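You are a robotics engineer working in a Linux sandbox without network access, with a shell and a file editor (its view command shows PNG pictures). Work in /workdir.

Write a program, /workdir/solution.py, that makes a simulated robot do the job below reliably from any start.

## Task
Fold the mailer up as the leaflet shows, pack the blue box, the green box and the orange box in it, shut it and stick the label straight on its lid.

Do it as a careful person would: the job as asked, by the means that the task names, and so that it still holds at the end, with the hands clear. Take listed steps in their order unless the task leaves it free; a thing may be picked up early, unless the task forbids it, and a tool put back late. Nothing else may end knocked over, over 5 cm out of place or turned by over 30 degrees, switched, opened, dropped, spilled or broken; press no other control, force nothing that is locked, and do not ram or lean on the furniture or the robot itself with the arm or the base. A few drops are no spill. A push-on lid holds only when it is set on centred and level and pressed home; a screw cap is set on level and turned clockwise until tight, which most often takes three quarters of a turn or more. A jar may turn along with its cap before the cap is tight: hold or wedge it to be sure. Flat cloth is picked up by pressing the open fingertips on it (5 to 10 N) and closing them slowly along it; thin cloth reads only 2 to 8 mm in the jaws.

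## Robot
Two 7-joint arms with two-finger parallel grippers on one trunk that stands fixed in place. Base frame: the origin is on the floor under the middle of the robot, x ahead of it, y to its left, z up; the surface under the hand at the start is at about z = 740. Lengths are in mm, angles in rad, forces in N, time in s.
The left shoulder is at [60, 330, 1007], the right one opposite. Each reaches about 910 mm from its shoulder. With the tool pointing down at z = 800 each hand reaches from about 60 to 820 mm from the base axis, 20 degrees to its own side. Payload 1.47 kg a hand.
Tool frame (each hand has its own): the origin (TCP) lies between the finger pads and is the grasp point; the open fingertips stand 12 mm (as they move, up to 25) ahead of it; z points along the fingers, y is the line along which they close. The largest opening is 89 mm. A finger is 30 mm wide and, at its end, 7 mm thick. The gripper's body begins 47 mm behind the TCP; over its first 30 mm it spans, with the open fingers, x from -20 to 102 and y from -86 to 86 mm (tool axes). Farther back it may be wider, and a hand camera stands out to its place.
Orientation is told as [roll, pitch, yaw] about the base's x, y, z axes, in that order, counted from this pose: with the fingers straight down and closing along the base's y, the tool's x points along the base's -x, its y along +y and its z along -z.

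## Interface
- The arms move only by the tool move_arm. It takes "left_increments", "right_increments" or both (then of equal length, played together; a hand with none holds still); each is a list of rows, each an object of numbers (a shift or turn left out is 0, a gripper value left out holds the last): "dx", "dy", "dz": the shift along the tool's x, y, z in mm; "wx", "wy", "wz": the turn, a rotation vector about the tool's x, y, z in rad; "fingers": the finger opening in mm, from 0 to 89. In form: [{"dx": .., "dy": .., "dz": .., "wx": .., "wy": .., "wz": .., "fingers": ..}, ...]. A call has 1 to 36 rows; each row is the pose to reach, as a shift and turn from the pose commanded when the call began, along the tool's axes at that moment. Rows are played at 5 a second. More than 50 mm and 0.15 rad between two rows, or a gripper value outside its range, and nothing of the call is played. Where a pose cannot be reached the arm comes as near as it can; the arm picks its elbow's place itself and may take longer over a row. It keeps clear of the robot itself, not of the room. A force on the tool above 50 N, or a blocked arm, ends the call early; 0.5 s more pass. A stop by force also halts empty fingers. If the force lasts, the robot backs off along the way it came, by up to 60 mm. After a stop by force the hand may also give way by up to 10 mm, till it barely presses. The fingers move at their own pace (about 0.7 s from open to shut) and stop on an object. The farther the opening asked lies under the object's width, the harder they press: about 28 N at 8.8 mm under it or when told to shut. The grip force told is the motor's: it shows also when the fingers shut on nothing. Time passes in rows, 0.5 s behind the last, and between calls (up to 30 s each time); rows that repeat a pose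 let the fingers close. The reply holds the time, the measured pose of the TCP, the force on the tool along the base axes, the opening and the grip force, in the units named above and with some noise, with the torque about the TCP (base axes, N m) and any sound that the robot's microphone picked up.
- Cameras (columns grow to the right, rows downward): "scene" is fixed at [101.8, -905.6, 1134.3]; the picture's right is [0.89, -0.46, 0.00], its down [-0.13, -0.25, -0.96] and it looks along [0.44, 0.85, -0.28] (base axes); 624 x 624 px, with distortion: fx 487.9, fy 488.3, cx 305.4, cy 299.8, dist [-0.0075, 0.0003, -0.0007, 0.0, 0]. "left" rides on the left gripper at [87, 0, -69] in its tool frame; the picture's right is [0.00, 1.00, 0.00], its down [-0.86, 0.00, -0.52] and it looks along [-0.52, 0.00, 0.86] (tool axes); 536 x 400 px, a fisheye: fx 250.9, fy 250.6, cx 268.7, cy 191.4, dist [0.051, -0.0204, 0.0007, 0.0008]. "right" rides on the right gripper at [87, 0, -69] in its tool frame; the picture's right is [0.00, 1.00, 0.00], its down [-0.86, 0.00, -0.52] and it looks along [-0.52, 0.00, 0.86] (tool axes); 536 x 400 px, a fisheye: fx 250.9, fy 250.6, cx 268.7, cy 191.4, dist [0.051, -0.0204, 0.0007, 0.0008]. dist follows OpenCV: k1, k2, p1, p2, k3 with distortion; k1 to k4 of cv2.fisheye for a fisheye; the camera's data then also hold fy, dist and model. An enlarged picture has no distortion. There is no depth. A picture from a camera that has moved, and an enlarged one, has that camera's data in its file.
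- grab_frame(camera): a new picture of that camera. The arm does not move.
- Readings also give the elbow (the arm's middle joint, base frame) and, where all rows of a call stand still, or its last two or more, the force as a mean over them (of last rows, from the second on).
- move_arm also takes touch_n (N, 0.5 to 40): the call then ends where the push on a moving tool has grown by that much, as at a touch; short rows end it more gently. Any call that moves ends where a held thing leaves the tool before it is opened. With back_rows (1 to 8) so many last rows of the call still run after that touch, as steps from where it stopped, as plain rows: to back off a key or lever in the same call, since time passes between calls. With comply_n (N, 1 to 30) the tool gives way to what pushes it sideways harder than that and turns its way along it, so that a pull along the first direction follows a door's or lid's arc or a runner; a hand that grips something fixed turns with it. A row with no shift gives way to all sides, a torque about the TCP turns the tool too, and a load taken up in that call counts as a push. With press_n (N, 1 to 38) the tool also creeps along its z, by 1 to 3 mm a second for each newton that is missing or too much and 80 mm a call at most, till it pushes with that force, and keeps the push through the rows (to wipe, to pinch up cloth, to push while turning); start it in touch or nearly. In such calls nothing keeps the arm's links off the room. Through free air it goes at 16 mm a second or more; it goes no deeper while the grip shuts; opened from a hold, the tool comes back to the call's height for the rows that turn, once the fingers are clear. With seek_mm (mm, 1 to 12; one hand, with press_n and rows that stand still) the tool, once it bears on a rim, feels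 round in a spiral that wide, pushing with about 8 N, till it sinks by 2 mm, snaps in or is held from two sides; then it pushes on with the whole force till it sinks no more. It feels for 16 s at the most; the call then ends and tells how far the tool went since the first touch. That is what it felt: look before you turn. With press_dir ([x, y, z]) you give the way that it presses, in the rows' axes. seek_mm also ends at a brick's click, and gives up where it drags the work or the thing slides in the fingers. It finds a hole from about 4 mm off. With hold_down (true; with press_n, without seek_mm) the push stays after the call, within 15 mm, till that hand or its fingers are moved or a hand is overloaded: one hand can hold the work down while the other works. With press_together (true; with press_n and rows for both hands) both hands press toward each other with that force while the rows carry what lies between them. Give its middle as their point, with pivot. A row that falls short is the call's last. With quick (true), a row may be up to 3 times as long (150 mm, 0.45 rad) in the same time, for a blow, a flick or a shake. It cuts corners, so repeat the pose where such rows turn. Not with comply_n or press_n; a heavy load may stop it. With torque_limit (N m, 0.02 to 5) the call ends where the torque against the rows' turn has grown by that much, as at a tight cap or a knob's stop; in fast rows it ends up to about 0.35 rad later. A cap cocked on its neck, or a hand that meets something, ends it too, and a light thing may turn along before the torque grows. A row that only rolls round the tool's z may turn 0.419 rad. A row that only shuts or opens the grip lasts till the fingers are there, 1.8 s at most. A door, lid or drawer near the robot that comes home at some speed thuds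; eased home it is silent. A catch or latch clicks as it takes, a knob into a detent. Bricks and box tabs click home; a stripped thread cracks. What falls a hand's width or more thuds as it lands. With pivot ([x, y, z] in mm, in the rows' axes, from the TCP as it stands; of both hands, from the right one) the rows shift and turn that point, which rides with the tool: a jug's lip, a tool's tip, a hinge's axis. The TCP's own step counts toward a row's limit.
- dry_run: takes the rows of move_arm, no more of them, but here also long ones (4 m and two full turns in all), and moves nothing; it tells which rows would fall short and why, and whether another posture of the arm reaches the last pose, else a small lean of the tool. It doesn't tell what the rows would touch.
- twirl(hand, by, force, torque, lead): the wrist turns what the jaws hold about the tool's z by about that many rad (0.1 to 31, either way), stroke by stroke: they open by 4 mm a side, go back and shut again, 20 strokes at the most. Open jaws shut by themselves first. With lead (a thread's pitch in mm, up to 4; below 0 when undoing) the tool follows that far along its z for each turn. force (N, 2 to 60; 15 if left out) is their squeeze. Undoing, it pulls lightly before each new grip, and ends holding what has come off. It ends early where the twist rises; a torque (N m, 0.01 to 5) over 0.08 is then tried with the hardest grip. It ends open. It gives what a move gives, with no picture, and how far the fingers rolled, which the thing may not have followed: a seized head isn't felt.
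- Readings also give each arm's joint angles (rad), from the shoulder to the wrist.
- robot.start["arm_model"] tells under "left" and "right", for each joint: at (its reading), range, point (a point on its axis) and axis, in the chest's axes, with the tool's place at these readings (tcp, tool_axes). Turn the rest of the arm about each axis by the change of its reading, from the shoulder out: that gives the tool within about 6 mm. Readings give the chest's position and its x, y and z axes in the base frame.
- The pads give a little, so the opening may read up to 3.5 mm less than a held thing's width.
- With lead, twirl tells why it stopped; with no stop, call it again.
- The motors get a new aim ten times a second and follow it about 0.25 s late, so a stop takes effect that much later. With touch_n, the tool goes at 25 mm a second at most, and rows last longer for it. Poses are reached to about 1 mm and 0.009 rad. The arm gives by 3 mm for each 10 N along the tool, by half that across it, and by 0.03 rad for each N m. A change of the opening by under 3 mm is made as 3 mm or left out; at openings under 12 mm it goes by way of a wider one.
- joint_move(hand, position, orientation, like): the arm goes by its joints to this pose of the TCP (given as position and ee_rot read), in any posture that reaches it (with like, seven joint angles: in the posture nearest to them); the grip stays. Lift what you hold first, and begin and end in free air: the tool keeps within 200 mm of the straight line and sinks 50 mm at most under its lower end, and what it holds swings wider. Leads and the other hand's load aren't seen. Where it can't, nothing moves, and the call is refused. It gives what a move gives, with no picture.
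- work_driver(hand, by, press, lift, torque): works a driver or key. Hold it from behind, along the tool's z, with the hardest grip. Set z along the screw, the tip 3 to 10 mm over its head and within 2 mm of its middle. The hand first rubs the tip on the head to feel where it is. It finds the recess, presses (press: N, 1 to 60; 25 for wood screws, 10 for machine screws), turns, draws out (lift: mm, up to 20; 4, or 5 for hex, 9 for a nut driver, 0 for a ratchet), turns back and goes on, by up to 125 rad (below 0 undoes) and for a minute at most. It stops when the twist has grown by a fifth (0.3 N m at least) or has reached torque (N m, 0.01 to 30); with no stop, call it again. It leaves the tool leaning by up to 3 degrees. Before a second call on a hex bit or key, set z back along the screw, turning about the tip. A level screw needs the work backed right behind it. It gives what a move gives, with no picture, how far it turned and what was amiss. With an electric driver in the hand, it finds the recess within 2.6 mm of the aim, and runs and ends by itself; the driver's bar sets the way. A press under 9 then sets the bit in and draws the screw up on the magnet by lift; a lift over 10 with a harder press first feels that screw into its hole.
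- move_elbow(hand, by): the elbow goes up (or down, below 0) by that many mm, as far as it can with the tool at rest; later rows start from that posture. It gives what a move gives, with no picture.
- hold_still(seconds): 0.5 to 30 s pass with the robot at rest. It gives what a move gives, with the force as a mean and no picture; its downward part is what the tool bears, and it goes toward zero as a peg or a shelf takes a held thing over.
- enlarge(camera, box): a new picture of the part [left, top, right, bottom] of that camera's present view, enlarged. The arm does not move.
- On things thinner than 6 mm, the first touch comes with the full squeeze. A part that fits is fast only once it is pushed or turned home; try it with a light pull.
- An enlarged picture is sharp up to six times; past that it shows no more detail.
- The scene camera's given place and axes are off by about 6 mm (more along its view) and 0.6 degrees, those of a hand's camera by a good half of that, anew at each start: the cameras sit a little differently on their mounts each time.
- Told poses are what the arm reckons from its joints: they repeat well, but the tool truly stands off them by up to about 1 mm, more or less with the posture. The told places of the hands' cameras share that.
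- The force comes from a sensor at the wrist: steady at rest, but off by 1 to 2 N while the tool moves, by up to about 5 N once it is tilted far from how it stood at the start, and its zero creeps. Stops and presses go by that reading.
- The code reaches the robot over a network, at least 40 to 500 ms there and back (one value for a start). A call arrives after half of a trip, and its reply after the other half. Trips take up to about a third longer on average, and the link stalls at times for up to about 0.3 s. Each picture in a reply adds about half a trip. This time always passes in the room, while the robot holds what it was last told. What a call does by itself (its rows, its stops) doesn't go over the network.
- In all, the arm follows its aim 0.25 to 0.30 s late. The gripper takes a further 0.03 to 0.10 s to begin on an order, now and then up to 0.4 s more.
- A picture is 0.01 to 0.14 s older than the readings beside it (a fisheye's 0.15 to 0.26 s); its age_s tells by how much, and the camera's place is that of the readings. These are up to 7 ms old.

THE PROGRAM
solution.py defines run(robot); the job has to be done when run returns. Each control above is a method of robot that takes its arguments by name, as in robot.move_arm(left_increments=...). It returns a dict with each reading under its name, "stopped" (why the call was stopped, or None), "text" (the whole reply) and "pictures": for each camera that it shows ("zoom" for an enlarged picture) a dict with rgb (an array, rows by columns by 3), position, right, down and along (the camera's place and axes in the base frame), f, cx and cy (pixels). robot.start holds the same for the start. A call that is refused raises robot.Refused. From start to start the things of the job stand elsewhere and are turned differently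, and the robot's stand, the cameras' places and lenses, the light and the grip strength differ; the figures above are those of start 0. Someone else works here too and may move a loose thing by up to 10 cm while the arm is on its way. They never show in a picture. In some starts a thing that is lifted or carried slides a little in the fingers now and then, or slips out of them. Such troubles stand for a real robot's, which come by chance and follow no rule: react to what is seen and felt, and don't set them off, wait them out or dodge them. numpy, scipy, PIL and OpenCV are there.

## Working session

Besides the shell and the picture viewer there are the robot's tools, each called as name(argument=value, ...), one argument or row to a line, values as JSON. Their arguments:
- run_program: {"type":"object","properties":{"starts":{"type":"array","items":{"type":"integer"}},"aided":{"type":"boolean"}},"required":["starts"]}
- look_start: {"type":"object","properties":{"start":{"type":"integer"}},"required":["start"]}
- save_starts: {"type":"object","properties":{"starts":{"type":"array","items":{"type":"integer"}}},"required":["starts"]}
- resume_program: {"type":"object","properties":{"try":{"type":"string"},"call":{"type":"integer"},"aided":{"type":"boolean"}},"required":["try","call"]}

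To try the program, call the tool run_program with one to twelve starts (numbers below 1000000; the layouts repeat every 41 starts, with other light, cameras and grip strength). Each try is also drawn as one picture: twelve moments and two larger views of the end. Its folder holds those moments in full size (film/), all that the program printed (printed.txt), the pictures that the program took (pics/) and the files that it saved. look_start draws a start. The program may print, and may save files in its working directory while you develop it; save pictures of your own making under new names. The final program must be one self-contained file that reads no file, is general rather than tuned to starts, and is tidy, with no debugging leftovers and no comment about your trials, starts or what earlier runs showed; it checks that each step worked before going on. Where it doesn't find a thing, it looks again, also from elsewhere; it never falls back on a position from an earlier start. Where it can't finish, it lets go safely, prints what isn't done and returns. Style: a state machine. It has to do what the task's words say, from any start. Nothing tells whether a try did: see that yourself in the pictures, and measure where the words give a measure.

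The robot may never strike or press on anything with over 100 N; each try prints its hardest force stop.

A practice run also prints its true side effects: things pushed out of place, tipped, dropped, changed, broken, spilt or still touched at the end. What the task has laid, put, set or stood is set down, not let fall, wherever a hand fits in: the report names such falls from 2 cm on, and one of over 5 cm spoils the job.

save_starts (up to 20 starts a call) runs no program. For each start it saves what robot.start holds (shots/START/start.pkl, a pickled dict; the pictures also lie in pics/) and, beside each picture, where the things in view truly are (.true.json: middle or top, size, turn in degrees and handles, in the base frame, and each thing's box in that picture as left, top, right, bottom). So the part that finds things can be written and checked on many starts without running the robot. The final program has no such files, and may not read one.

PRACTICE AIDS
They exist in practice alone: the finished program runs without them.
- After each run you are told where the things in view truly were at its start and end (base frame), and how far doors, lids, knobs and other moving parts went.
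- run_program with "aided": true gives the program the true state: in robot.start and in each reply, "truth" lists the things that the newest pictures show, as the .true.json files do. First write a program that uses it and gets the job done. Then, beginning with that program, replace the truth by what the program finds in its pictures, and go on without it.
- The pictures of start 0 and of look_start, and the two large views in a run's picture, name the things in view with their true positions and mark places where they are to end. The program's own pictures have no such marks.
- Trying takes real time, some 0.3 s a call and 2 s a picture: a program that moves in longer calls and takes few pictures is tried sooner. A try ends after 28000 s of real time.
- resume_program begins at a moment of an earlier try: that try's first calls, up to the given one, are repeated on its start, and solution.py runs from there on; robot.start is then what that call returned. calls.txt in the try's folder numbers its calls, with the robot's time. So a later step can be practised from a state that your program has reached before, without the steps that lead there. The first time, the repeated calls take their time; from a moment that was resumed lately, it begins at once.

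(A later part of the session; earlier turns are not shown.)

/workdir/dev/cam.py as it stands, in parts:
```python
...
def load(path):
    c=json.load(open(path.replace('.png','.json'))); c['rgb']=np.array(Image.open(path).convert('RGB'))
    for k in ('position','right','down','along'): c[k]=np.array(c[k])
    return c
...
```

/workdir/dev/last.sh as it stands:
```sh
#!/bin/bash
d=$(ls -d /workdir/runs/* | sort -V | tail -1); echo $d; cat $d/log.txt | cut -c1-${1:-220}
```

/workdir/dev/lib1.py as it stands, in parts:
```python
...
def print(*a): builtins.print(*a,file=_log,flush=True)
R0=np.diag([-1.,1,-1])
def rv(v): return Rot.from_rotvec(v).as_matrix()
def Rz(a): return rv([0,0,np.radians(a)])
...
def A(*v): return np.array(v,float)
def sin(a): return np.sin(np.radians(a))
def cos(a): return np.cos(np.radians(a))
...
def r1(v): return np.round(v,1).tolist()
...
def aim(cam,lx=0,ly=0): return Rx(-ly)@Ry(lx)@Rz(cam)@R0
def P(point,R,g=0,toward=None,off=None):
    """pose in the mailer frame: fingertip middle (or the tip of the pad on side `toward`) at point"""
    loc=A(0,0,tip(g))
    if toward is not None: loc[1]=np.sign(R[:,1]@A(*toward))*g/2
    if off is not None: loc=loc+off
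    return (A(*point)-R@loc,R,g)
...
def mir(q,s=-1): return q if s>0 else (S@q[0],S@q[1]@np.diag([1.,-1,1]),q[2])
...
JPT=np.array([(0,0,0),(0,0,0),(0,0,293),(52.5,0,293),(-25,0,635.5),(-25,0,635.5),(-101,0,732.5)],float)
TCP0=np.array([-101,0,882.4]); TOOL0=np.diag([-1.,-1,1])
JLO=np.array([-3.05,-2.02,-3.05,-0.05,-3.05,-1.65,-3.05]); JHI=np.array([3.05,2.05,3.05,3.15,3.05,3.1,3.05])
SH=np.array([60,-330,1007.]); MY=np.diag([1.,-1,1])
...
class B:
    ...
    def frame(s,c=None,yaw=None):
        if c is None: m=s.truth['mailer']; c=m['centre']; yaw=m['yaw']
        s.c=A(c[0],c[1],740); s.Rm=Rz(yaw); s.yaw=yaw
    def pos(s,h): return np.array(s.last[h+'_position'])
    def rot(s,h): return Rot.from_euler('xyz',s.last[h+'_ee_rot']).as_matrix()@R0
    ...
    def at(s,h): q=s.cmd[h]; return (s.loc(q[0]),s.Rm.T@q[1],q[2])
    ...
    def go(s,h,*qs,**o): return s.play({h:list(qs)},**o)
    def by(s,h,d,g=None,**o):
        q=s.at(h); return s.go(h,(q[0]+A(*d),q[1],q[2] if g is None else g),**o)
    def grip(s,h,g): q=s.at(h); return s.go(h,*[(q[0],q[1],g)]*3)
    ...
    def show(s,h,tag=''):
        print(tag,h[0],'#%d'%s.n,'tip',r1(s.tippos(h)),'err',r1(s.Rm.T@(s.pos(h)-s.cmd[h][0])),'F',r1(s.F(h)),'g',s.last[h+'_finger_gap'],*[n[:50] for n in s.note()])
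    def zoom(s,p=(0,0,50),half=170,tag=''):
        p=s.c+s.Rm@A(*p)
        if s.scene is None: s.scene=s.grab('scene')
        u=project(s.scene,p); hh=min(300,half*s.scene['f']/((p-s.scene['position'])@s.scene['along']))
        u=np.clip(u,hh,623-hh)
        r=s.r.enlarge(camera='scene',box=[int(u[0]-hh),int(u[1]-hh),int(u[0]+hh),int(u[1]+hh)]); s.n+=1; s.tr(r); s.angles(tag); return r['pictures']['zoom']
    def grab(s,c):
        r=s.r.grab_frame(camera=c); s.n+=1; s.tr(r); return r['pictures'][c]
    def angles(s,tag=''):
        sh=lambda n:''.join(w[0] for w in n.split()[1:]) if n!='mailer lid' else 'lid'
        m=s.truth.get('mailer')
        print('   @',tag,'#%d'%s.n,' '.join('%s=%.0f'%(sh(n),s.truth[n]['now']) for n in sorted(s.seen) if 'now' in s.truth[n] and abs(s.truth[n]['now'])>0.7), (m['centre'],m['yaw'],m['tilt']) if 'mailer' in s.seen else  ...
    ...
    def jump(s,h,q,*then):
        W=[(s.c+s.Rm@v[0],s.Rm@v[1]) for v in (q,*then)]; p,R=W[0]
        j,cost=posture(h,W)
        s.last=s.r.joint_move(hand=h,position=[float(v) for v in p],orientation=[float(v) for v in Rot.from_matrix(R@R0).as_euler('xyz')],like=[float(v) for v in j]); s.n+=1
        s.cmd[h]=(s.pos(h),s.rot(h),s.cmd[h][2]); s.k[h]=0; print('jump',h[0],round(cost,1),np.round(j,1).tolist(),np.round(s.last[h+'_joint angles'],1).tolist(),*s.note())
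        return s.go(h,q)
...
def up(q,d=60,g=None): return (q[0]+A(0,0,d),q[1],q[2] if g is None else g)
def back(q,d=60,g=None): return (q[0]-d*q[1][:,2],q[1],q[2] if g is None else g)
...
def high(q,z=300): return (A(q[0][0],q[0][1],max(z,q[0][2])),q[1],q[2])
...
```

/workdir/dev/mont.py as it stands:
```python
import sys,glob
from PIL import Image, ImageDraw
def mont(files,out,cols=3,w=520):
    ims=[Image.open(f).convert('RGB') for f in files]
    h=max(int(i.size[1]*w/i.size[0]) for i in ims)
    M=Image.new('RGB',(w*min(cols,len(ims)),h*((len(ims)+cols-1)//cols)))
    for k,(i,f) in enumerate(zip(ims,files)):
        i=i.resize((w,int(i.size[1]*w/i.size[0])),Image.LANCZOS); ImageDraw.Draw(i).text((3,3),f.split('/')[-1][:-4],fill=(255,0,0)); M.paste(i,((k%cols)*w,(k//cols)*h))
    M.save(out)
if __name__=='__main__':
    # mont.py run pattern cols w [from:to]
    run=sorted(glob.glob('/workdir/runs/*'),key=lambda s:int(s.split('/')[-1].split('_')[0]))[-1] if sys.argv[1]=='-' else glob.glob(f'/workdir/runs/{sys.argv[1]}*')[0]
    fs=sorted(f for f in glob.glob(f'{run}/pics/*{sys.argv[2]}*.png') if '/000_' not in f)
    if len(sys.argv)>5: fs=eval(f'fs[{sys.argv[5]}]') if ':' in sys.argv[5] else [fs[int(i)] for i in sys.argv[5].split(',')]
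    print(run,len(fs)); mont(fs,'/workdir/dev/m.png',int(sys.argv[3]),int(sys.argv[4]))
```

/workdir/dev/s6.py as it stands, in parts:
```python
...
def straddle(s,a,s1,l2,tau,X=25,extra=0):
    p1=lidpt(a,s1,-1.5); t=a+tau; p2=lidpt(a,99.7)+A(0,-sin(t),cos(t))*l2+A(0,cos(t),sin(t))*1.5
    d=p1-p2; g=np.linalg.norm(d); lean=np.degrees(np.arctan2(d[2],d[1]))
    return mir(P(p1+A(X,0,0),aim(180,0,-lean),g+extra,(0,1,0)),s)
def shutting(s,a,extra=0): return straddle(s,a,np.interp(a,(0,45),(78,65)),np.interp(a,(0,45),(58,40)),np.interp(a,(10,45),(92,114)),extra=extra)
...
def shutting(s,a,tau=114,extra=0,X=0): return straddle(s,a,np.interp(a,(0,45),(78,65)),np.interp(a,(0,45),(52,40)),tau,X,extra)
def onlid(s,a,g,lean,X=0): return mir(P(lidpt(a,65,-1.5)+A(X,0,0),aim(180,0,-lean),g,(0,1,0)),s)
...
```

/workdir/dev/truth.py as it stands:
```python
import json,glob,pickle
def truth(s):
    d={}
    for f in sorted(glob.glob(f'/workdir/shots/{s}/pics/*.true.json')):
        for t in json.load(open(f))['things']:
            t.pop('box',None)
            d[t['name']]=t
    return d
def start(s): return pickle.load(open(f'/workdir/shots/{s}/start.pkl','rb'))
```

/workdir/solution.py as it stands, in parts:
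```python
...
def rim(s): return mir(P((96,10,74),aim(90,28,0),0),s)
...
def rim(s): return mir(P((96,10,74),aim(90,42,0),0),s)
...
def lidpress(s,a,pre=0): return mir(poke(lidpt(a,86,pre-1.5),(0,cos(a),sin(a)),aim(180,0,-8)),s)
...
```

View /workdir/start0/pics/000_scene.png

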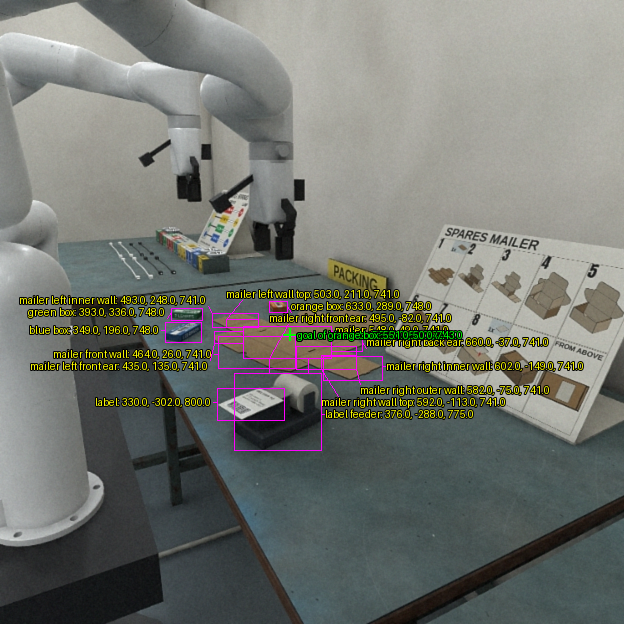

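```bash
cd /workdir; cat > dev/kin2.py <<'EOF'
def chain(Q):
    """Tool place and axes, joint axes and joint points of the right arm for each row of joint angles."""
    n=len(Q); R=np.tile(np.eye(3),(n,1,1)); t=np.tile(SH,(n,1)); ax=np.empty((n,7,3)); pt=np.empty((n,7,3))
    C,S_=np.cos(Q),np.sin(Q)
    for i in range(7):
        k,u,v=((2,0,1),(1,2,0))[i%2]
        ax[:,i]=R[:,:,k]; pt[:,i]=R@JPT[i]+t
        a,b=R[:,:,u].copy(),R[:,:,v].copy(); c,s=C[:,i,None],S_[:,i,None]
        R[:,:,u]=a*c+b*s; R[:,:,v]=b*c-a*s; t=pt[:,i]-R@JPT[i]
    return R@TCP0+t,R@TOOL0,ax,pt
def solve(Q,p,R,n):
    for i in range(n+1):
        a,B_,ax,pt=chain(Q); e=np.c_[(p-a)/300,Rot.from_matrix(R@B_.transpose(0,2,1)).as_rotvec()]
        if i==n: break
        J=np.concatenate([np.cross(ax,a[:,None]-pt)/300,ax],2)
        d=(J@np.linalg.solve(J.transpose(0,2,1)@J+1e-3*np.eye(6),e[...,None]))[...,0]
        Q=np.clip(Q+d*np.minimum(1,0.4/(abs(d).max(1,keepdims=True)+1e-9)),JLO,JHI)
    return Q,300*np.linalg.norm(e,axis=1)
BALLS=np.array([60]*3+[55]*4+[55]*5+[48]*3+[45,45,30.])
def balls(Q):
    a,R,ax,pt=chain(Q); f=lambda p,q,w:p[:,None]+(q-p)[:,None]*np.array(w)[:,None]
    base=pt[:,0]-A(0,0,267); knee=pt[:,4]-200*ax[:,4]
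    return np.concatenate([f(base,pt[:,0],(.3,.65,1)),f(pt[:,0],pt[:,3],(.3,.55,.8,1)),f(pt[:,3],knee,(.5,1)),f(knee,pt[:,4],(.33,.66,1)),
        f(pt[:,6]-97*ax[:,6],a,(0,.2,.4,.6)),(a-75*R[:,:,2])[:,None],(a+R@A(92,0,-80))[:,None]],1)
def strain(Q,err,other):
    B_=balls(Q); m=np.minimum(Q-JLO,JHI-Q)
    gap=lambda X,rx,Y,ry:(np.linalg.norm(X[:,:,None]-Y[:,None],axis=-1)-rx[:,None]-ry).min((1,2))
    own=gap(B_[:,10:],BALLS[10:],B_[:,:6],BALLS[:6]); mate=gap(B_[:,3:13],BALLS[3:13],other[None],BALLS)
    low=(B_[:,4:12,2]-BALLS[4:12]).min(1)-740
    return (np.minimum(err,60)+12*np.maximum(0,0.35-m).sum(1)+np.maximum(0,40-own)/5+np.maximum(0,50-mate)/8+np.maximum(0,150-low)/30
            +0.5*np.maximum(0,abs(Q[:,2])-1)+0.5*np.maximum(0,abs(Q[:,4])-1.2)+np.maximum(0,-0.4-Q[:,1])*2)
SEEDS=np.array([(j1,j2,j3,2,j5,j6,j7) for j1,j2,j3 in ((-1.1,1,1.3),(-0.4,.6,1),(.5,.3,0),(1.3,.6,-.8)) for j5,j6 in ((0,.8),(1.6,.9),(-1.6,.9),(1.6,-.9),(-1.6,-.9),(0,-.6)) for j7 in (-2,0,2)],float)
def postures(h,W,now,other):
    """Joint angles at the first of the poses W (base frame) and the strain of going on through them: the present posture first."""
    if h=='left': W=[(MY@p,MY@R@MY) for p,R in W]
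    other=balls(np.array([other]))[0]@MY
    def fine(W):
        for (p,R),(p2,R2) in zip(W,W[1:]):
            w=Rot.from_matrix(R2@R.T).as_rotvec(); n=int(max(np.linalg.norm(w)/0.2,np.linalg.norm(p2-p)/50))+1
            for k in range(1,n+1): yield p+(p2-p)*k/n,rv(w*k/n)@R
    Q=np.array([now]); a,R,_,_=chain(Q); lead=np.zeros(1)
    for p,R in fine([(a[0],R[0]),W[0]]): Q,e=solve(Q,p,R,4); lead=np.maximum(lead,strain(Q,e,other))
    first,e=solve(np.vstack([Q,SEEDS]),*W[0],30); Q=first; cost=strain(Q,e,other); cost[0]=max(cost[0],lead[0])
    for p,R in fine(W): Q,e=solve(Q,p,R,4); cost=np.maximum(cost,strain(Q,e,other))
    return first,cost
def fly(b,h,q,*then):
    o='left' if h=='right' else 'right'
    if b.at(h)[0][2]<299: b.go(h,high(b.at(h)))
    W=[(b.c+b.Rm@v[0],b.Rm@v[1]) for v in (high(q),q,*then)]
    J,cost=postures(h,W,b.last[h+'_joint angles'],b.last[o+'_joint angles']); how='rows'
    if cost[0]>cost.min()+0.7:
        for i in np.argsort(cost)[:6]:
            try: b.last=b.r.joint_move(hand=h,position=[float(v) for v in W[0][0]],orientation=[float(v) for v in Rot.from_matrix(W[0][1]@R0).as_euler('xyz')],like=[float(v) for v in J[i]])
            except b.r.Refused as e: print('refused',str(e)[:100]); continue
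            finally: b.n+=1
            b.cmd[h]=(b.pos(h),b.rot(h),b.cmd[h][2]); b.k[h]=0; how=np.round(J[i],1).tolist(); break
    b.go(h,high(q),q); print('fly',h[0],r1(cost[0]),r1(cost.min()),how,np.round(b.last[h+'_joint angles'],1).tolist())
B.jump=fly
EOF
cd dev; cat > t7.py <<'EOF'
from geo import *
import time
for f in ('kin2','s2','s3','s5','s6'): exec(open(f+'.py').read())
print(chain(np.array([[0.559, -0.098, -0.051, 2.093, -0.007, 1.148, -2.632]]))[0])
def path(s,cam180=True):
    qs=[straddle(s,0,78,40,t,0) for t in (50,80,114)]+[shutting(s,a) for a in (20,45,62)]+[onlid(s,84,70,12)]
    return [high(qs[0])]+qs
home=[0.2,0.0,0,2.0,0,1.1,0]
for c in ((454,10),(490,10),(490,100),(520,0)):
  for h in ('left','right'):
    for s in (1,-1):
        W=[(A(*c,740)+Rz(-90)@q[0],Rz(-90)@q[1]) for q in path(s)]
        t=time.time(); J,cost=postures(h,W,home,[-0.6,0,0,2,0,1,0]); i=np.argsort(cost)[:2]
        print(c,h,s,r1(cost[0]),r1(cost[i]),r1(J[i]),round(time.time()-t,2))
for t in (50,80,114): q=straddle(-1,0,78,40,t,0); print(t,r1(q[0]),r1(q[1][:,2]),r1(q[2]))
for a in (20,45,62): q=shutting(-1,a); print(a,r1(q[0]),r1(q[1][:,2]),r1(q[2]))
EOF
python3 t7.py
```

```text
[[ 447.85451378 -115.37959807  986.32546906]]
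(454, 10) left 1 75.8 [60.0, 60.0] [[0.1, 1.1, 1.0, 0.6, -0.1, 2.4, -0.5], [0.2, 1.1, 0.8, 0.6, 0.0, 2.4, -0.6]] 0.13
(454, 10) left -1 64.2 [64.2, 64.2] [[0.4, 0.9, 0.1, 0.6, 0.4, 2.4, 2.2], [0.7, 1.0, -0.5, 0.7, 0.4, 2.7, 1.5]] 0.13
(454, 10) right 1 75.4 [64.1, 64.2] [[0.4, 1.0, -0.0, 0.7, -2.5, -1.5, -0.9], [0.3, 1.0, 0.4, 0.7, 0.2, 2.3, 2.4]] 0.12
(454, 10) right -1 75.5 [60.0, 60.0] [[0.1, 1.0, 0.9, 0.8, 0.0, 2.2, -0.5], [0.1, 1.1, 0.9, 0.8, 0.0, 2.2, -0.5]] 0.12
(490, 10) left 1 60.0 [60.0, 60.0] [[0.2, 1.1, 0.7, 0.6, 0.1, 2.4, -0.6], [0.1, 1.1, 0.8, 0.7, 0.0, 2.3, -0.6]] 0.12
(490, 10) left -1 75.2 [60.5, 64.0] [[0.7, 1.1, -0.7, 0.6, 0.3, 2.8, 1.1], [0.4, 1.0, -0.0, 0.7, -2.5, -1.5, -0.9]] 0.12
(490, 10) right 1 64.2 [60.6, 64.0] [[0.8, 1.1, -0.7, 0.6, 0.3, 2.8, 1.1], [0.4, 1.0, -0.0, 0.7, -2.5, -1.5, -0.9]] 0.12
(490, 10) right -1 60.0 [60.0, 60.0] [[0.2, 1.2, 0.8, 0.4, -0.0, 2.4, -0.6], [0.1, 1.1, 0.8, 0.7, 0.0, 2.3, -0.5]] 0.12
(490, 100) left 1 76.4 [60.0, 60.0] [[0.0, 1.0, 0.8, 0.7, -0.0, 2.4, -0.7], [-0.1, 1.0, 0.9, 0.8, -0.0, 2.4, -0.7]] 0.12
(490, 100) left -1 76.4 [60.0, 64.3] [[0.0, 1.1, 0.9, 0.6, -0.1, 2.5, 2.5], [0.1, 1.1, 0.7, 0.5, -0.0, 2.5, 2.4]] 0.12
(490, 100) right 1 74.8 [60.0, 60.8] [[0.5, 1.0, -0.2, 0.5, 0.6, 2.5, 2.0], [0.9, 1.2, -0.7, 0.6, 0.3, 2.8, 0.9]] 0.12
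(490, 100) right -1 74.8 [60.0, 60.0] [[0.2, 1.1, 0.8, 0.7, 0.0, 2.2, -0.5], [0.2, 1.2, 0.9, 0.7, -0.0, 2.2, -0.4]] 0.12
(520, 0) left 1 62.5 [60.0, 60.0] [[0.2, 1.1, 0.7, 0.5, 0.0, 2.4, -0.6], [0.2, 1.2, 0.9, 0.5, -0.1, 2.4, -0.5]] 0.12
(520, 0) left -1 74.9 [60.0, 61.8] [[0.4, 1.0, -0.3, 0.6, 0.5, 2.6, 1.8], [0.4, 1.1, -0.7, 0.2, 0.8, 2.8, 1.7]] 0.12
(520, 0) right 1 74.9 [60.0, 61.8] [[0.4, 1.0, -0.3, 0.6, 0.5, 2.6, 1.8], [0.4, 1.1, -0.7, 0.2, 0.8, 2.8, 1.7]] 0.12
(520, 0) right -1 62.5 [60.0, 60.0] [[0.2, 1.1, 0.7, 0.5, 0.0, 2.4, -0.6], [0.2, 1.2, 0.9, 0.5, -0.1, 2.4, -0.5]] 0.12
50 [0.0, 55.3, 186.2] [0.0, -0.8, -0.5] 57.7
80 [0.0, 46.1, 183.6] [0.0, -0.6, -0.8] 50.6
114 [0.0, 37.8, 177.4] [0.0, -0.2, -1.0] 39.2
20 [0.0, 2.4, 160.8] [0.0, 0.1, -1.0] 45.8
45 [0.0, -21.3, 135.1] [0.0, 0.3, -1.0] 43.4
62 [0.0, -36.4, 111.1] [0.0, 0.6, -0.8] 43.4
```

```bash
cd /workdir; cat > dev/e17.py <<'EOF'
def run(robot):
    b=B(robot,288); b.frame((454,10),-90); q=rim(1,8); b.cmd['right']=(b.c+b.Rm@q[0],b.Rm@q[1],30)
    over=lambda z,g,lean=8:mir(P((0,55,z),aim(180,0,lean),g,(0,1,0)),-1)
    W=lambda a,t=114,e=0:straddle(-1,a,np.interp(a,(0,45),(78,65)),40,t,0,e)
    b.jump('left',over(225,36),W(0),W(30),W(62),onlid(-1,84,70,12))
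    b.go('left',*[over(z,36) for z in range(215,169,-5)],over(165,38),over(160,39),W(0)); b.show('left',0); b.zoom((0,0,120),150)
    for A_ in ((5,10,15,20,25,30),(35,40,45,50),(53,56,59,62)):
        b.go('left',*[W(a) for a in A_]); b.show('left',A_[-1]); b.show('right'); b.zoom((0,0,100),130)
    b.go('left',*[onlid(-1,*v) for v in ((62,55,28),(62,70,20),(66,70,17),(70,70,15),(75,70,13),(80,70,12),(84,70,12))]); b.show('left',84); b.zoom((0,0,100),130)
    b.by('left',(0,0,40)); b.go('right',up(rim(1),30),back(up(rim(1),30),60)); b.grip('left',0); b.zoom((0,0,100),130)
    b.go('left',up(lidpress(-1,80),15),*[lidpress(-1,a) for a in (80,84,88,92)],*[lidpress(-1,92,4)]*25); b.show('left',92); b.zoom((0,0,100),130)
    b.by('left',(0,0,80)); b.zoom((0,0,70),130); b.r.hold_still(seconds=20); b.zoom((0,0,70),130)
EOF
cat dev/lib1.py dev/kin2.py dev/s[2-6].py dev/e17.py > solution.py
```

```text
(no output)
```

resume_program(
  try="052_start4",
  call=288,
  aided=true,
)

```text
start 4: the program ran to its end; ended at 521 s after 24 calls; force stops 0; side effects: none; picture: runs/053_start4/film.png
truly, at the start (base frame, mm): mailer middle [456.0, 66.0, 741.0], turned -86.0 degrees; blue box middle [428.0, 402.0, 748.0], turned -52.0 degrees; mailer inside top [460.0, 66.0, 743.0], turned -86.0 degrees; green box middle [547.0, 429.0, 748.0], turned 31.0 degrees; orange box middle [612.0, 286.0, 748.0], turned -41.0 degrees; label middle [445.0, -289.0, 800.0], turned -123.0 degrees; mailer right outer wall middle [464.0, -63.0, 741.0], turned to -0.0 degrees (shut 90.0, open 0.0); mailer right wall top middle [467.0, -102.0, 741.0], turned to -0.0 degrees (shut 90.0, open 0.0); mailer right front ear middle [378.0, -53.0, 741.0], turned to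 -0.0 degrees (shut 90.0, open 0.0); mailer right back ear middle [549.0, -41.0, 741.0], turned to 0.0 degrees (shut 90.0, open 0.0); mailer right inner wall middle [470.0, -140.0, 741.0], turned to -0.0 degrees (shut 90.0, open 0.0); mailer front wall middle [369.0, 60.0, 741.0], turned to 0.0 degrees (shut 90.0, open 0.0); mailer back wall middle [542.0, 72.0, 741.0], turned to -0.0 degrees (shut 90.0, open 0.0); mailer right lid wing middle [634.0, -30.0, 741.0], turned to 0.0 degrees (shut 90.0, open 0.0); mailer lid middle [628.0, 77.0, 741.0], turned to -0.0 degrees (shut 90.0, open 0.0); mailer left front ear middle [363.0, 172.0, 741.0], turned to -0.0 degrees (shut 90.0, open 0.0)
truly, at the end (base frame, mm): mailer middle [456.0, 10.0, 741.0], turned -90.0 degrees; blue box middle [428.0, 402.0, 748.0], turned -52.0 degrees; mailer inside top [460.0, 10.0, 743.0], turned -90.0 degrees; green box middle [547.0, 429.0, 748.0], turned 31.0 degrees; orange box middle [612.0, 286.0, 748.0], turned -41.0 degrees; label middle [445.0, -289.0, 800.0], turned -123.0 degrees; mailer right wall top middle [455.0, -81.0, 813.0], turned to 82.7 degrees (shut 90.0, open 0.0); mailer lid middle [456.0, 10.0, 810.0], turned to 91.5 degrees (shut 90.0, open 0.0); mailer right outer wall middle [455.0, -84.0, 777.0], turned to 89.7 degrees (shut 90.0, open 0.0); mailer right lid wing middle [458.0, -70.0, 784.0], turned to 94.5 degrees (shut 90.0, open 0.0); mailer right inner wall middle [455.0, -77.0, 779.0], turned to 96.7 degrees (shut 90.0, open 0.0); mailer front wall middle [404.0, 10.0, 777.0], turned to 89.3 degrees (shut 90.0, open 0.0); mailer tuck flap middle [407.0, 10.0, 776.0], turned to 88.1 degrees (shut 90.0, open 0.0); mailer left wall top middle [456.0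, 100.0, 812.0], turned to 92.2 degrees (shut 90.0, open 0.0); mailer right front ear middle [426.0, -80.0, 776.0], turned to 89.5 degrees (shut 90.0, open 0.0); mailer left lid wing middle [458.0, 90.0, 784.0], turned to 92.9 degrees (shut 90.0, open 0.0)
truly, parts that move: mailer right outer wall turns from 90 (shut) to 0 (open) degrees: -0 at the start, -0 to 90.4 on the way, 89.7 at the end; mailer right wall top turns from 90 (shut) to 0 (open) degrees: -0 at the start, -0 to 84 on the way, 82.7 at the end; mailer right front ear turns from 90 (shut) to 0 (open) degrees: -0 at the start, -0 to 90.1 on the way, 89.5 at the end; mailer right back ear turns from 90 (shut) to 0 (open) degrees: 0 at the start, 0 to 90.1 on the way, 90 at the end; mailer right inner wall turns from 90 (shut) to 0 (open) degrees: -0 at the start, -0 to 96.7 on the way, 96.7 at the end; mailer front wall turns from 90 (shut) to 0 (open) degrees: 0 at the start, 0 to 89.6 on the way, 89.3 at the end; mailer back wall turns from 90 (shut) to 0 (open) degrees: -0 at the start, -0 to 91.1 on the way, 91.1 at the end; mailer right lid wing turns from 90 (shut) to 0 (open) degrees: 0 at the start, 0 to 167.1 on the way, 94.5 at the end
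```

```bash
cd /workdir; dev/last.sh; python3 dev/mont.py - zoom 3 400
```

```text
/workdir/runs/053_start4
fly l 74.0 0.2 [1.3, 0.5, -1.0, 1.4, 0.4, 1.6, 1.9] [1.3, 0.5, -1.0, 1.5, 0.4, 1.5, 1.9]
0 l #292 tip [-0.0, 33.4, 154.9] err [0.0, -0.1, 1.1] F [1.1, -1.7, 4.0] g 39.5
   @  #294 bw=89 llw=93 lid=6 rbe=90 rfe=90 riw=97 rlw=94 row=90 rwt=83 tf=108 ([455.0, 10.0, 741.0], -90.0, 0)
30 l #295 tip [-0.2, -2.0, 131.7] err [-0.1, 0.5, 1.6] F [0.8, 0.1, 3.5] g 40.7
 r #295 tip [98.7, 23.0, 60.2] err [-0.3, 1.0, 6.2] F [3.0, -2.0, 12.4] g 31.5
   @  #296 fw=90 llw=93 lwt=92 lid=28 rfe=90 riw=97 rlw=94 row=90 rwt=83 tf=112 ([455.0, 10.0, 741.0], -90.0, 0)
50 l #297 tip [0.2, -17.2, 108.5] err [0.2, 0.2, 1.4] F [2.4, -0.2, 1.6] g 44.5
 r #297 tip [98.7, 22.9, 60.0] err [-0.2, 0.8, 5.9] F [1.3, -0.9, 12.6] g 31.5
   @  #298 fw=90 llw=93 lwt=92 lid=47 rfe=90 riw=97 rlw=94 row=90 rwt=83 tf=112 ([455.0, 10.0, 741.0], -90.0, 0)
62 l #299 tip [-0.1, -23.8, 92.8] err [-0.1, -0.8, 0.9] F [2.2, 0.1, 0.7] g 44.5
 r #299 tip [98.7, 22.9, 60.0] err [-0.2, 0.8, 5.9] F [1.1, -1.0, 12.7] g 31.5
   @  #300 fw=90 llw=93 lwt=92 lid=60 rfe=90 riw=97 rlw=94 row=90 rwt=83 tf=111 ([455.0, 10.0, 741.0], -90.0, 0)
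84 l #301 tip [-0.2, -47.8, 73.9] err [-0.1, -0.6, 0.4] F [2.4, -0.3, 1.9] g 70.3
   @  #302 fw=89 llw=93 lwt=92 lid=82 rfe=90 riw=97 rlw=94 row=90 rwt=83 tf=97 ([455.0, 10.0, 741.0], -90.0, 0)
   @  #306 fw=89 lfe=90 llw=93 lwt=92 lid=82 riw=97 rlw=94 row=90 rwt=83 tf=97 ([455.0, 10.0, 741.0], -90.0, 0)
92 l #307 tip [-0.4, -34.6, 69.9] err [-0.4, -0.2, 2.4] F [0.7, -1.7, 5.8] g 0.0
   @  #308 bw=91 fw=89 lfe=90 llw=93 lwt=92 lid=92 rfe=90 rlw=94 rwt=83 tf=88 ([456.0, 10.0, 741.0], -90.0, 0)
   @  #310 fw=89 llw=93 lwt=92 lid=92 rfe=90 riw=97 rlw=94 row=90 rwt=83 tf=88 ([456.0, 10.0, 741.0], -90.0, 0)
   @  #311 fw=89 llw=93 lwt=92 lid=92 rfe=90 riw=97 rlw=94 row=90 rwt=83 tf=88 ([456.0, 10.0, 741.0], -90.0, 0)
/workdir/runs/053_start4 9
```

View /workdir/dev/m.png

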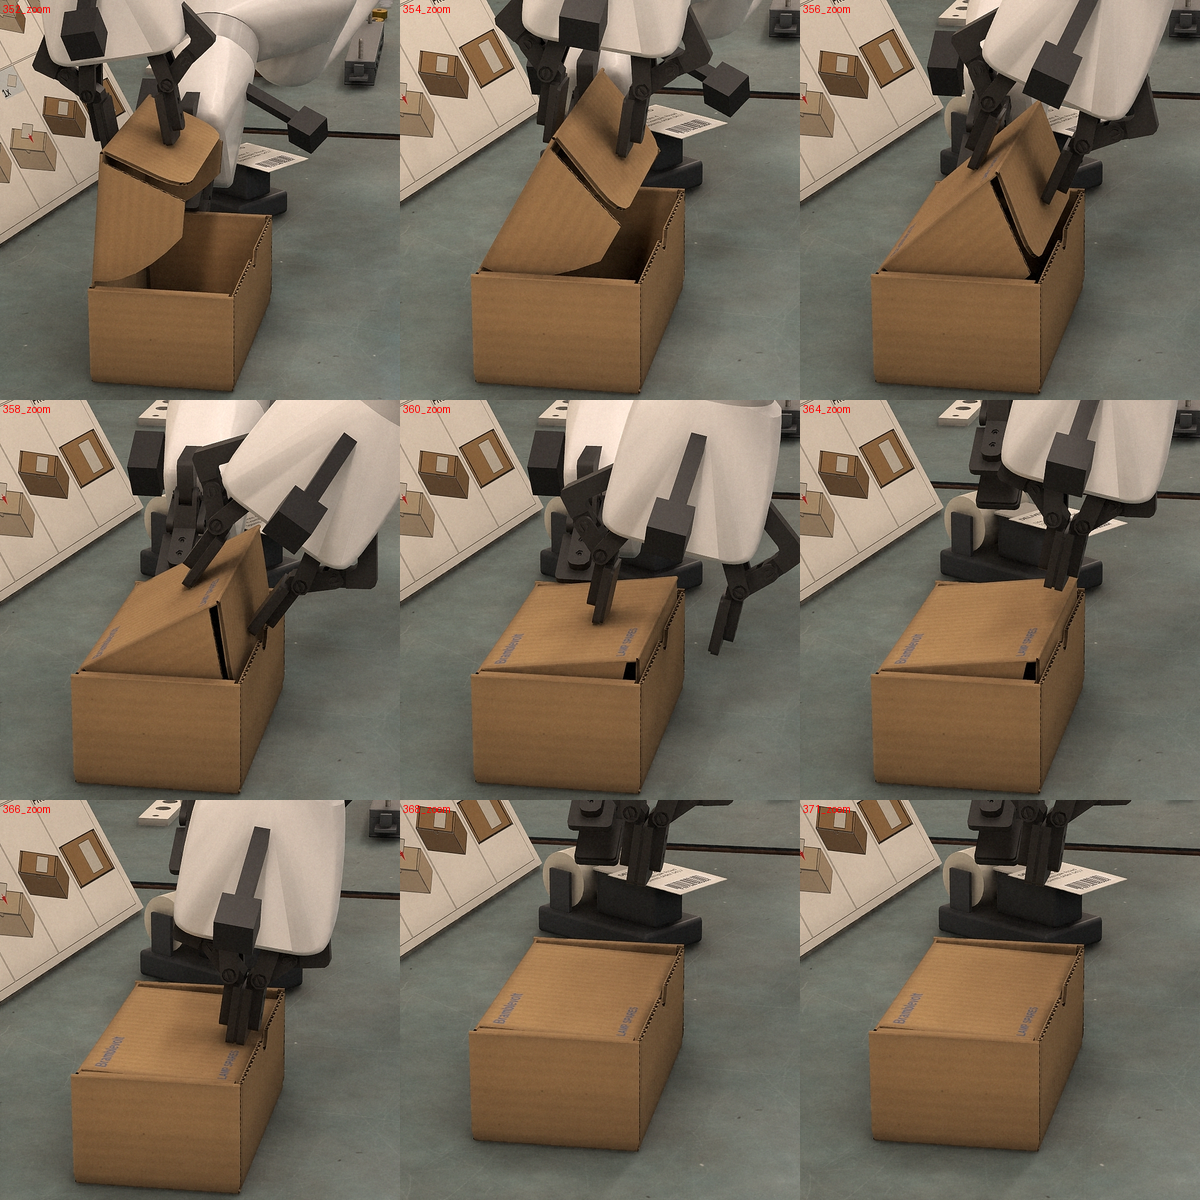

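```bash
cd /workdir
cd dev; python3 -c "
from truth import *
import json
for s in (4,0):
    t=truth(s)
    for k in t:
        if not k.startswith('mailer') or k in('mailer inside',): print(s,t[k])
print(json.load(open('/workdir/shots/4/pics/000_scene.true.json')).keys())
"; ls ../runs/053_start4/pics | tail -5; cat ../runs/053_start4/printed.txt | tail -20 | cut -c1-600
```

```text
4 {'name': 'blue box', 'centre': [428.0, 402.0, 748.0], 'size': [84.0, 42.0, 17.0], 'yaw': -52.0, 'tilt': 0, 'foot_top_z': [740.0, 757.0]}
4 {'name': 'mailer inside', 'top': [460.0, 66.0, 743.0], 'size': [142.0, 76.0], 'yaw': -86.0}
4 {'name': 'green box', 'centre': [547.0, 429.0, 748.0], 'size': [70.0, 40.0, 16.0], 'yaw': 31.0, 'tilt': 0, 'foot_top_z': [740.0, 756.0]}
4 {'name': 'orange box', 'centre': [612.0, 286.0, 748.0], 'size': [60.0, 38.0, 16.0], 'yaw': -41.0, 'tilt': 0, 'foot_top_z': [740.0, 756.0]}
4 {'name': 'label', 'centre': [445.0, -289.0, 800.0], 'size': [56.0, 76.0, 0.0], 'yaw': -123.0, 'tilt': 0, 'foot_top_z': [800.0, 801.0]}
0 {'name': 'blue box', 'centre': [349.0, 196.0, 748.0], 'size': [84.0, 42.0, 17.0], 'yaw': -137.0, 'tilt': 0, 'foot_top_z': [740.0, 757.0]}
0 {'name': 'mailer inside', 'top': [551.0, 50.0, 743.0], 'size': [142.0, 76.0], 'yaw': -75.0}
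0 {'name': 'green box', 'centre': [393.0, 336.0, 748.0], 'size': [70.0, 40.0, 16.0], 'yaw': 143.0, 'tilt': 0, 'foot_top_z': [740.0, 756.0]}
0 {'name': 'orange box', 'centre': [633.0, 289.0, 748.0], 'size': [60.0, 38.0, 16.0], 'yaw': -100.0, 'tilt': 0, 'foot_top_z': [740.0, 756.0]}
0 {'name': 'label', 'centre': [330.0, -302.0, 800.0], 'size': [56.0, 76.0, 0.0], 'yaw': -73.0, 'tilt': 0, 'foot_top_z': [800.0, 801.0]}
0 {'name': 'label feeder', 'centre': [376.0, -288.0, 775.0], 'size': [70.0, 125.0, 70.0], 'yaw': -73.0, 'tilt': 0, 'foot_top_z': [740.0, 810.0]}
dict_keys(['time_s', 'things'])
366_zoom.png
368_zoom.json
368_zoom.png
371_zoom.json
371_zoom.png
```

View /workdir/runs/053_start4/film.png

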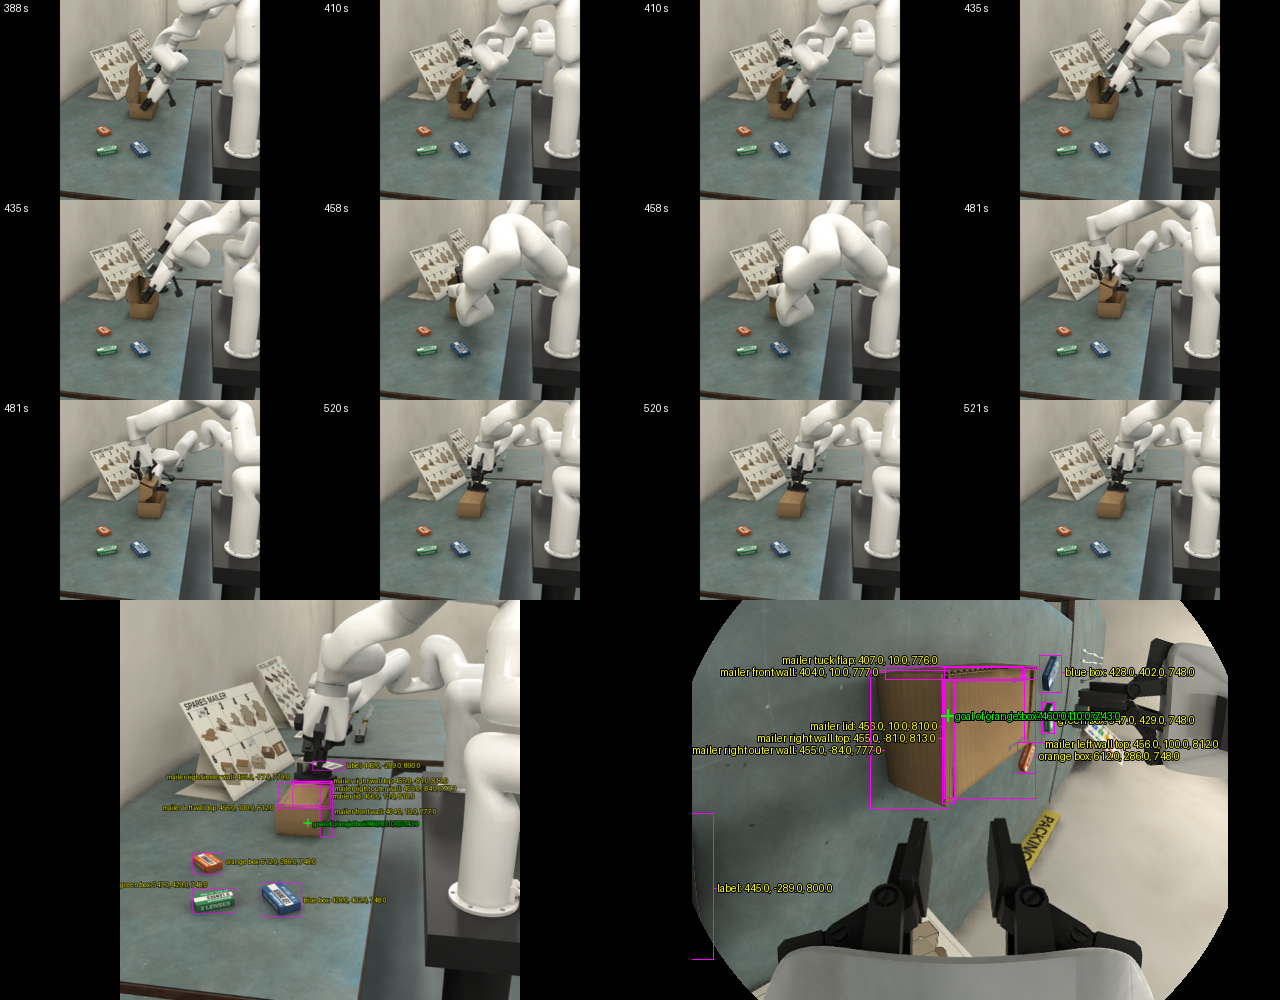

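```bash
cd /workdir; cat > dev/e18.py <<'EOF'
CAMP=A(87,0,-69); CAMZ=A(-0.52,0,0.855)
def viewpose(target,az,el,dist):
    """hand camera at dist from target, seen from compass direction az, el above the level; fingers under the camera's axis"""
    d=-A(cos(az)*cos(el),sin(az)*cos(el),sin(el)); y=A(sin(az),-cos(az),0)
    best=None
    for s in (1,-1):
        Y=s*y; w=np.cross(Y,d); z=0.855*d+0.52*w; z/=np.linalg.norm(z); R=np.c_[np.cross(Y,z),Y,z]
        if best is None or R[2,2]<best[2,2]: best=R
    return (A(*target)-d*dist-best@CAMP,best,89)
def run(robot):
    b=B(robot,311); b.frame((0,0),0)
    b.go('left',high(b.at('left'))); b.by('left',(0,250,0))
    L=A(445,-289,60)
    for az,el,dist in ((147,40,190),(57,25,200),(237,30,200)):
        q=viewpose(L,az,el,dist); print(r1(q[0]),r1(q[1][:,2])); b.jump('right',q); b.r.hold_still(seconds=0.5); b.grab('right'); b.r.enlarge(camera='right',box=[148,71,388,311])
    q=viewpose((700,-290,110),150,25,260); b.jump('right',q); b.r.hold_still(seconds=0.5); b.grab('right'); b.r.enlarge(camera='right',box=[148,71,388,311]); b.r.enlarge(camera='right',box=[248,131,448,331])
EOF
cat dev/lib1.py dev/kin2.py dev/s[2-6].py dev/e18.py > solution.py; cd dev; python3 - <<'EOF'
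from geo import *
exec(open('e18.py').read())
for az,el,dist in ((147,40,190),(57,25,200),(237,30,200)):
    q=viewpose((445,-289,60),az,el,dist); print(r1(q[0]),r1(q[1][:,2]),r1(q[1]@CAMZ))
q=viewpose((700,-290,110),150,25,260); print(r1(q[0]),r1(q[1][:,2]),r1(q[1]@CAMZ))
EOF
```

```text
[410.6, -266.7, 144.7] [0.3, -0.2, -0.9] [0.6, -0.4, -0.6]
[483.5, -229.8, 135.4] [-0.3, -0.5, -0.8] [-0.5, -0.8, -0.4]
[410.3, -342.5, 141.2] [0.3, 0.4, -0.9] [0.5, 0.7, -0.5]
[591.8, -227.5, 210.7] [0.5, -0.3, -0.8] [0.8, -0.5, -0.4]
```

resume_program(
  try="053_start4",
  call=311,
  aided=true,
)

```text
start 4: the program ran to its end; ended at 554 s after 26 calls; force stops 0; side effects: none; picture: runs/054_start4/film.png
truly, at the start (base frame, mm): mailer middle [456.0, 66.0, 741.0], turned -86.0 degrees; blue box middle [428.0, 402.0, 748.0], turned -52.0 degrees; mailer inside top [460.0, 66.0, 743.0], turned -86.0 degrees; green box middle [547.0, 429.0, 748.0], turned 31.0 degrees; orange box middle [612.0, 286.0, 748.0], turned -41.0 degrees; label middle [445.0, -289.0, 800.0], turned -123.0 degrees; mailer right outer wall middle [464.0, -63.0, 741.0], turned to -0.0 degrees (shut 90.0, open 0.0); mailer right wall top middle [467.0, -102.0, 741.0], turned to -0.0 degrees (shut 90.0, open 0.0); mailer right front ear middle [378.0, -53.0, 741.0], turned to -0.0 degrees (shut 90.0, open 0.0); mailer right back ear middle [549.0, -41.0, 741.0], turned to 0.0 degrees (shut 90.0, open 0.0); mailer right inner wall middle [470.0, -140.0, 741.0], turned to -0.0 degrees (shut 90.0, open 0.0); mailer front wall middle [369.0, 60.0, 741.0], turned to 0.0 degrees (shut 90.0, open 0.0); mailer back wall middle [542.0, 72.0, 741.0], turned to -0.0 degrees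 (shut 90.0, open 0.0); mailer right lid wing middle [634.0, -30.0, 741.0], turned to 0.0 degrees (shut 90.0, open 0.0); mailer lid middle [628.0, 77.0, 741.0], turned to -0.0 degrees (shut 90.0, open 0.0); mailer left front ear middle [363.0, 172.0, 741.0], turned to -0.0 degrees (shut 90.0, open 0.0)
truly, at the end (base frame, mm): mailer middle [456.0, 10.0, 741.0], turned -90.0 degrees; blue box middle [428.0, 402.0, 748.0], turned -52.0 degrees; mailer inside top [460.0, 10.0, 743.0], turned -90.0 degrees; green box middle [547.0, 429.0, 748.0], turned 31.0 degrees; orange box middle [612.0, 286.0, 748.0], turned -41.0 degrees; label middle [445.0, -289.0, 800.0], turned -123.0 degrees; mailer leaflet middle [727.0, -310.0, 873.0], turned -101.0 degrees; label feeder middle [486.0, -315.0, 775.0], turned -123.0 degrees; mailer right wall top middle [455.0, -80.0, 813.0], turned to 82.7 degrees (shut 90.0, open 0.0); mailer right outer wall middle [455.0, -84.0, 777.0], turned to 89.7 degrees (shut 90.0, open 0.0); mailer right lid wing middle [458.0, -70.0, 784.0], turned to 94.5 degrees (shut 90.0, open 0.0); mailer right inner wall middle [455.0, -77.0, 779.0], turned to 96.6 degrees (shut 90.0, open 0.0); mailer left wall top middle [456.0, 100.0, 812.0], turned to 92.2 degrees (shut 90.0, open 0.0); mailer right front ear middle [426.0, -80.0, 776.0], turned to 89.5 degrees (shut 90.0, open 0.0); mailer back wall middle [506.0, 10.0, 777.0], turned to 91.1 degrees (shut 90.0, open 0.0); mailer lid middle [456.0, 10.0, 810.0], turned to 91.5 degrees (shut 90.0, open 0.0)
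truly, parts that move: mailer right outer wall turns from 90 (shut) to 0 (open) degrees: -0 at the start, -0 to 90.4 on the way, 89.7 at the end; mailer right wall top turns from 90 (shut) to 0 (open) degrees: -0 at the start, -0 to 82.7 on the way, 82.7 at the end; mailer right front ear turns from 90 (shut) to 0 (open) degrees: -0 at the start, -0 to 90.1 on the way, 89.5 at the end; mailer right back ear turns from 90 (shut) to 0 (open) degrees: 0 at the start, 0 to 0 on the way, 0 at the end; mailer right inner wall turns from 90 (shut) to 0 (open) degrees: -0 at the start, -0 to 96.7 on the way, 96.6 at the end; mailer front wall turns from 90 (shut) to 0 (open) degrees: 0 at the start, 0 to 89.6 on the way, 89.3 at the end; mailer back wall turns from 90 (shut) to 0 (open) degrees: -0 at the start, -0 to 91.1 on the way, 91.1 at the end; mailer right lid wing turns from 90 (shut) to 0 (open) degrees: 0 at the start, 0 to 94.5 on the way, 94.5 at the end
```

```bash
cd /workdir; dev/last.sh; python3 dev/mont.py - zoom 3 500
```

```text
/workdir/runs/054_start4
[410.6, -266.7, 144.7] [0.3, -0.2, -0.9]
fly r 1.5 0.4 [0.4, -0.6, -0.1, 2.4, -0.3, 1.1, -2.1] [0.4, -0.4, -0.1, 2.7, -0.5, 0.6, -1.9]
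[483.5, -229.8, 135.4] [-0.3, -0.5, -0.8]
fly r 0.2 0.0 rows [0.3, 0.4, 0.1, 1.8, -0.4, 1.4, -0.4]
[410.3, -342.5, 141.2] [0.3, 0.4, -0.9]
fly r 73.6 0.4 [-0.3, -0.6, -0.0, 2.5, 0.5, 1.2, 1.6] [-0.2, -0.4, -0.0, 2.7, 0.7, 0.7, 1.3]
fly r 65.7 0.0 [0.6, -0.1, -0.3, 2.1, -0.6, 0.8, -1.9] [0.4, 0.0, -0.1, 2.2, -0.8, 0.6, -1.8]
/workdir/runs/054_start4 5
```

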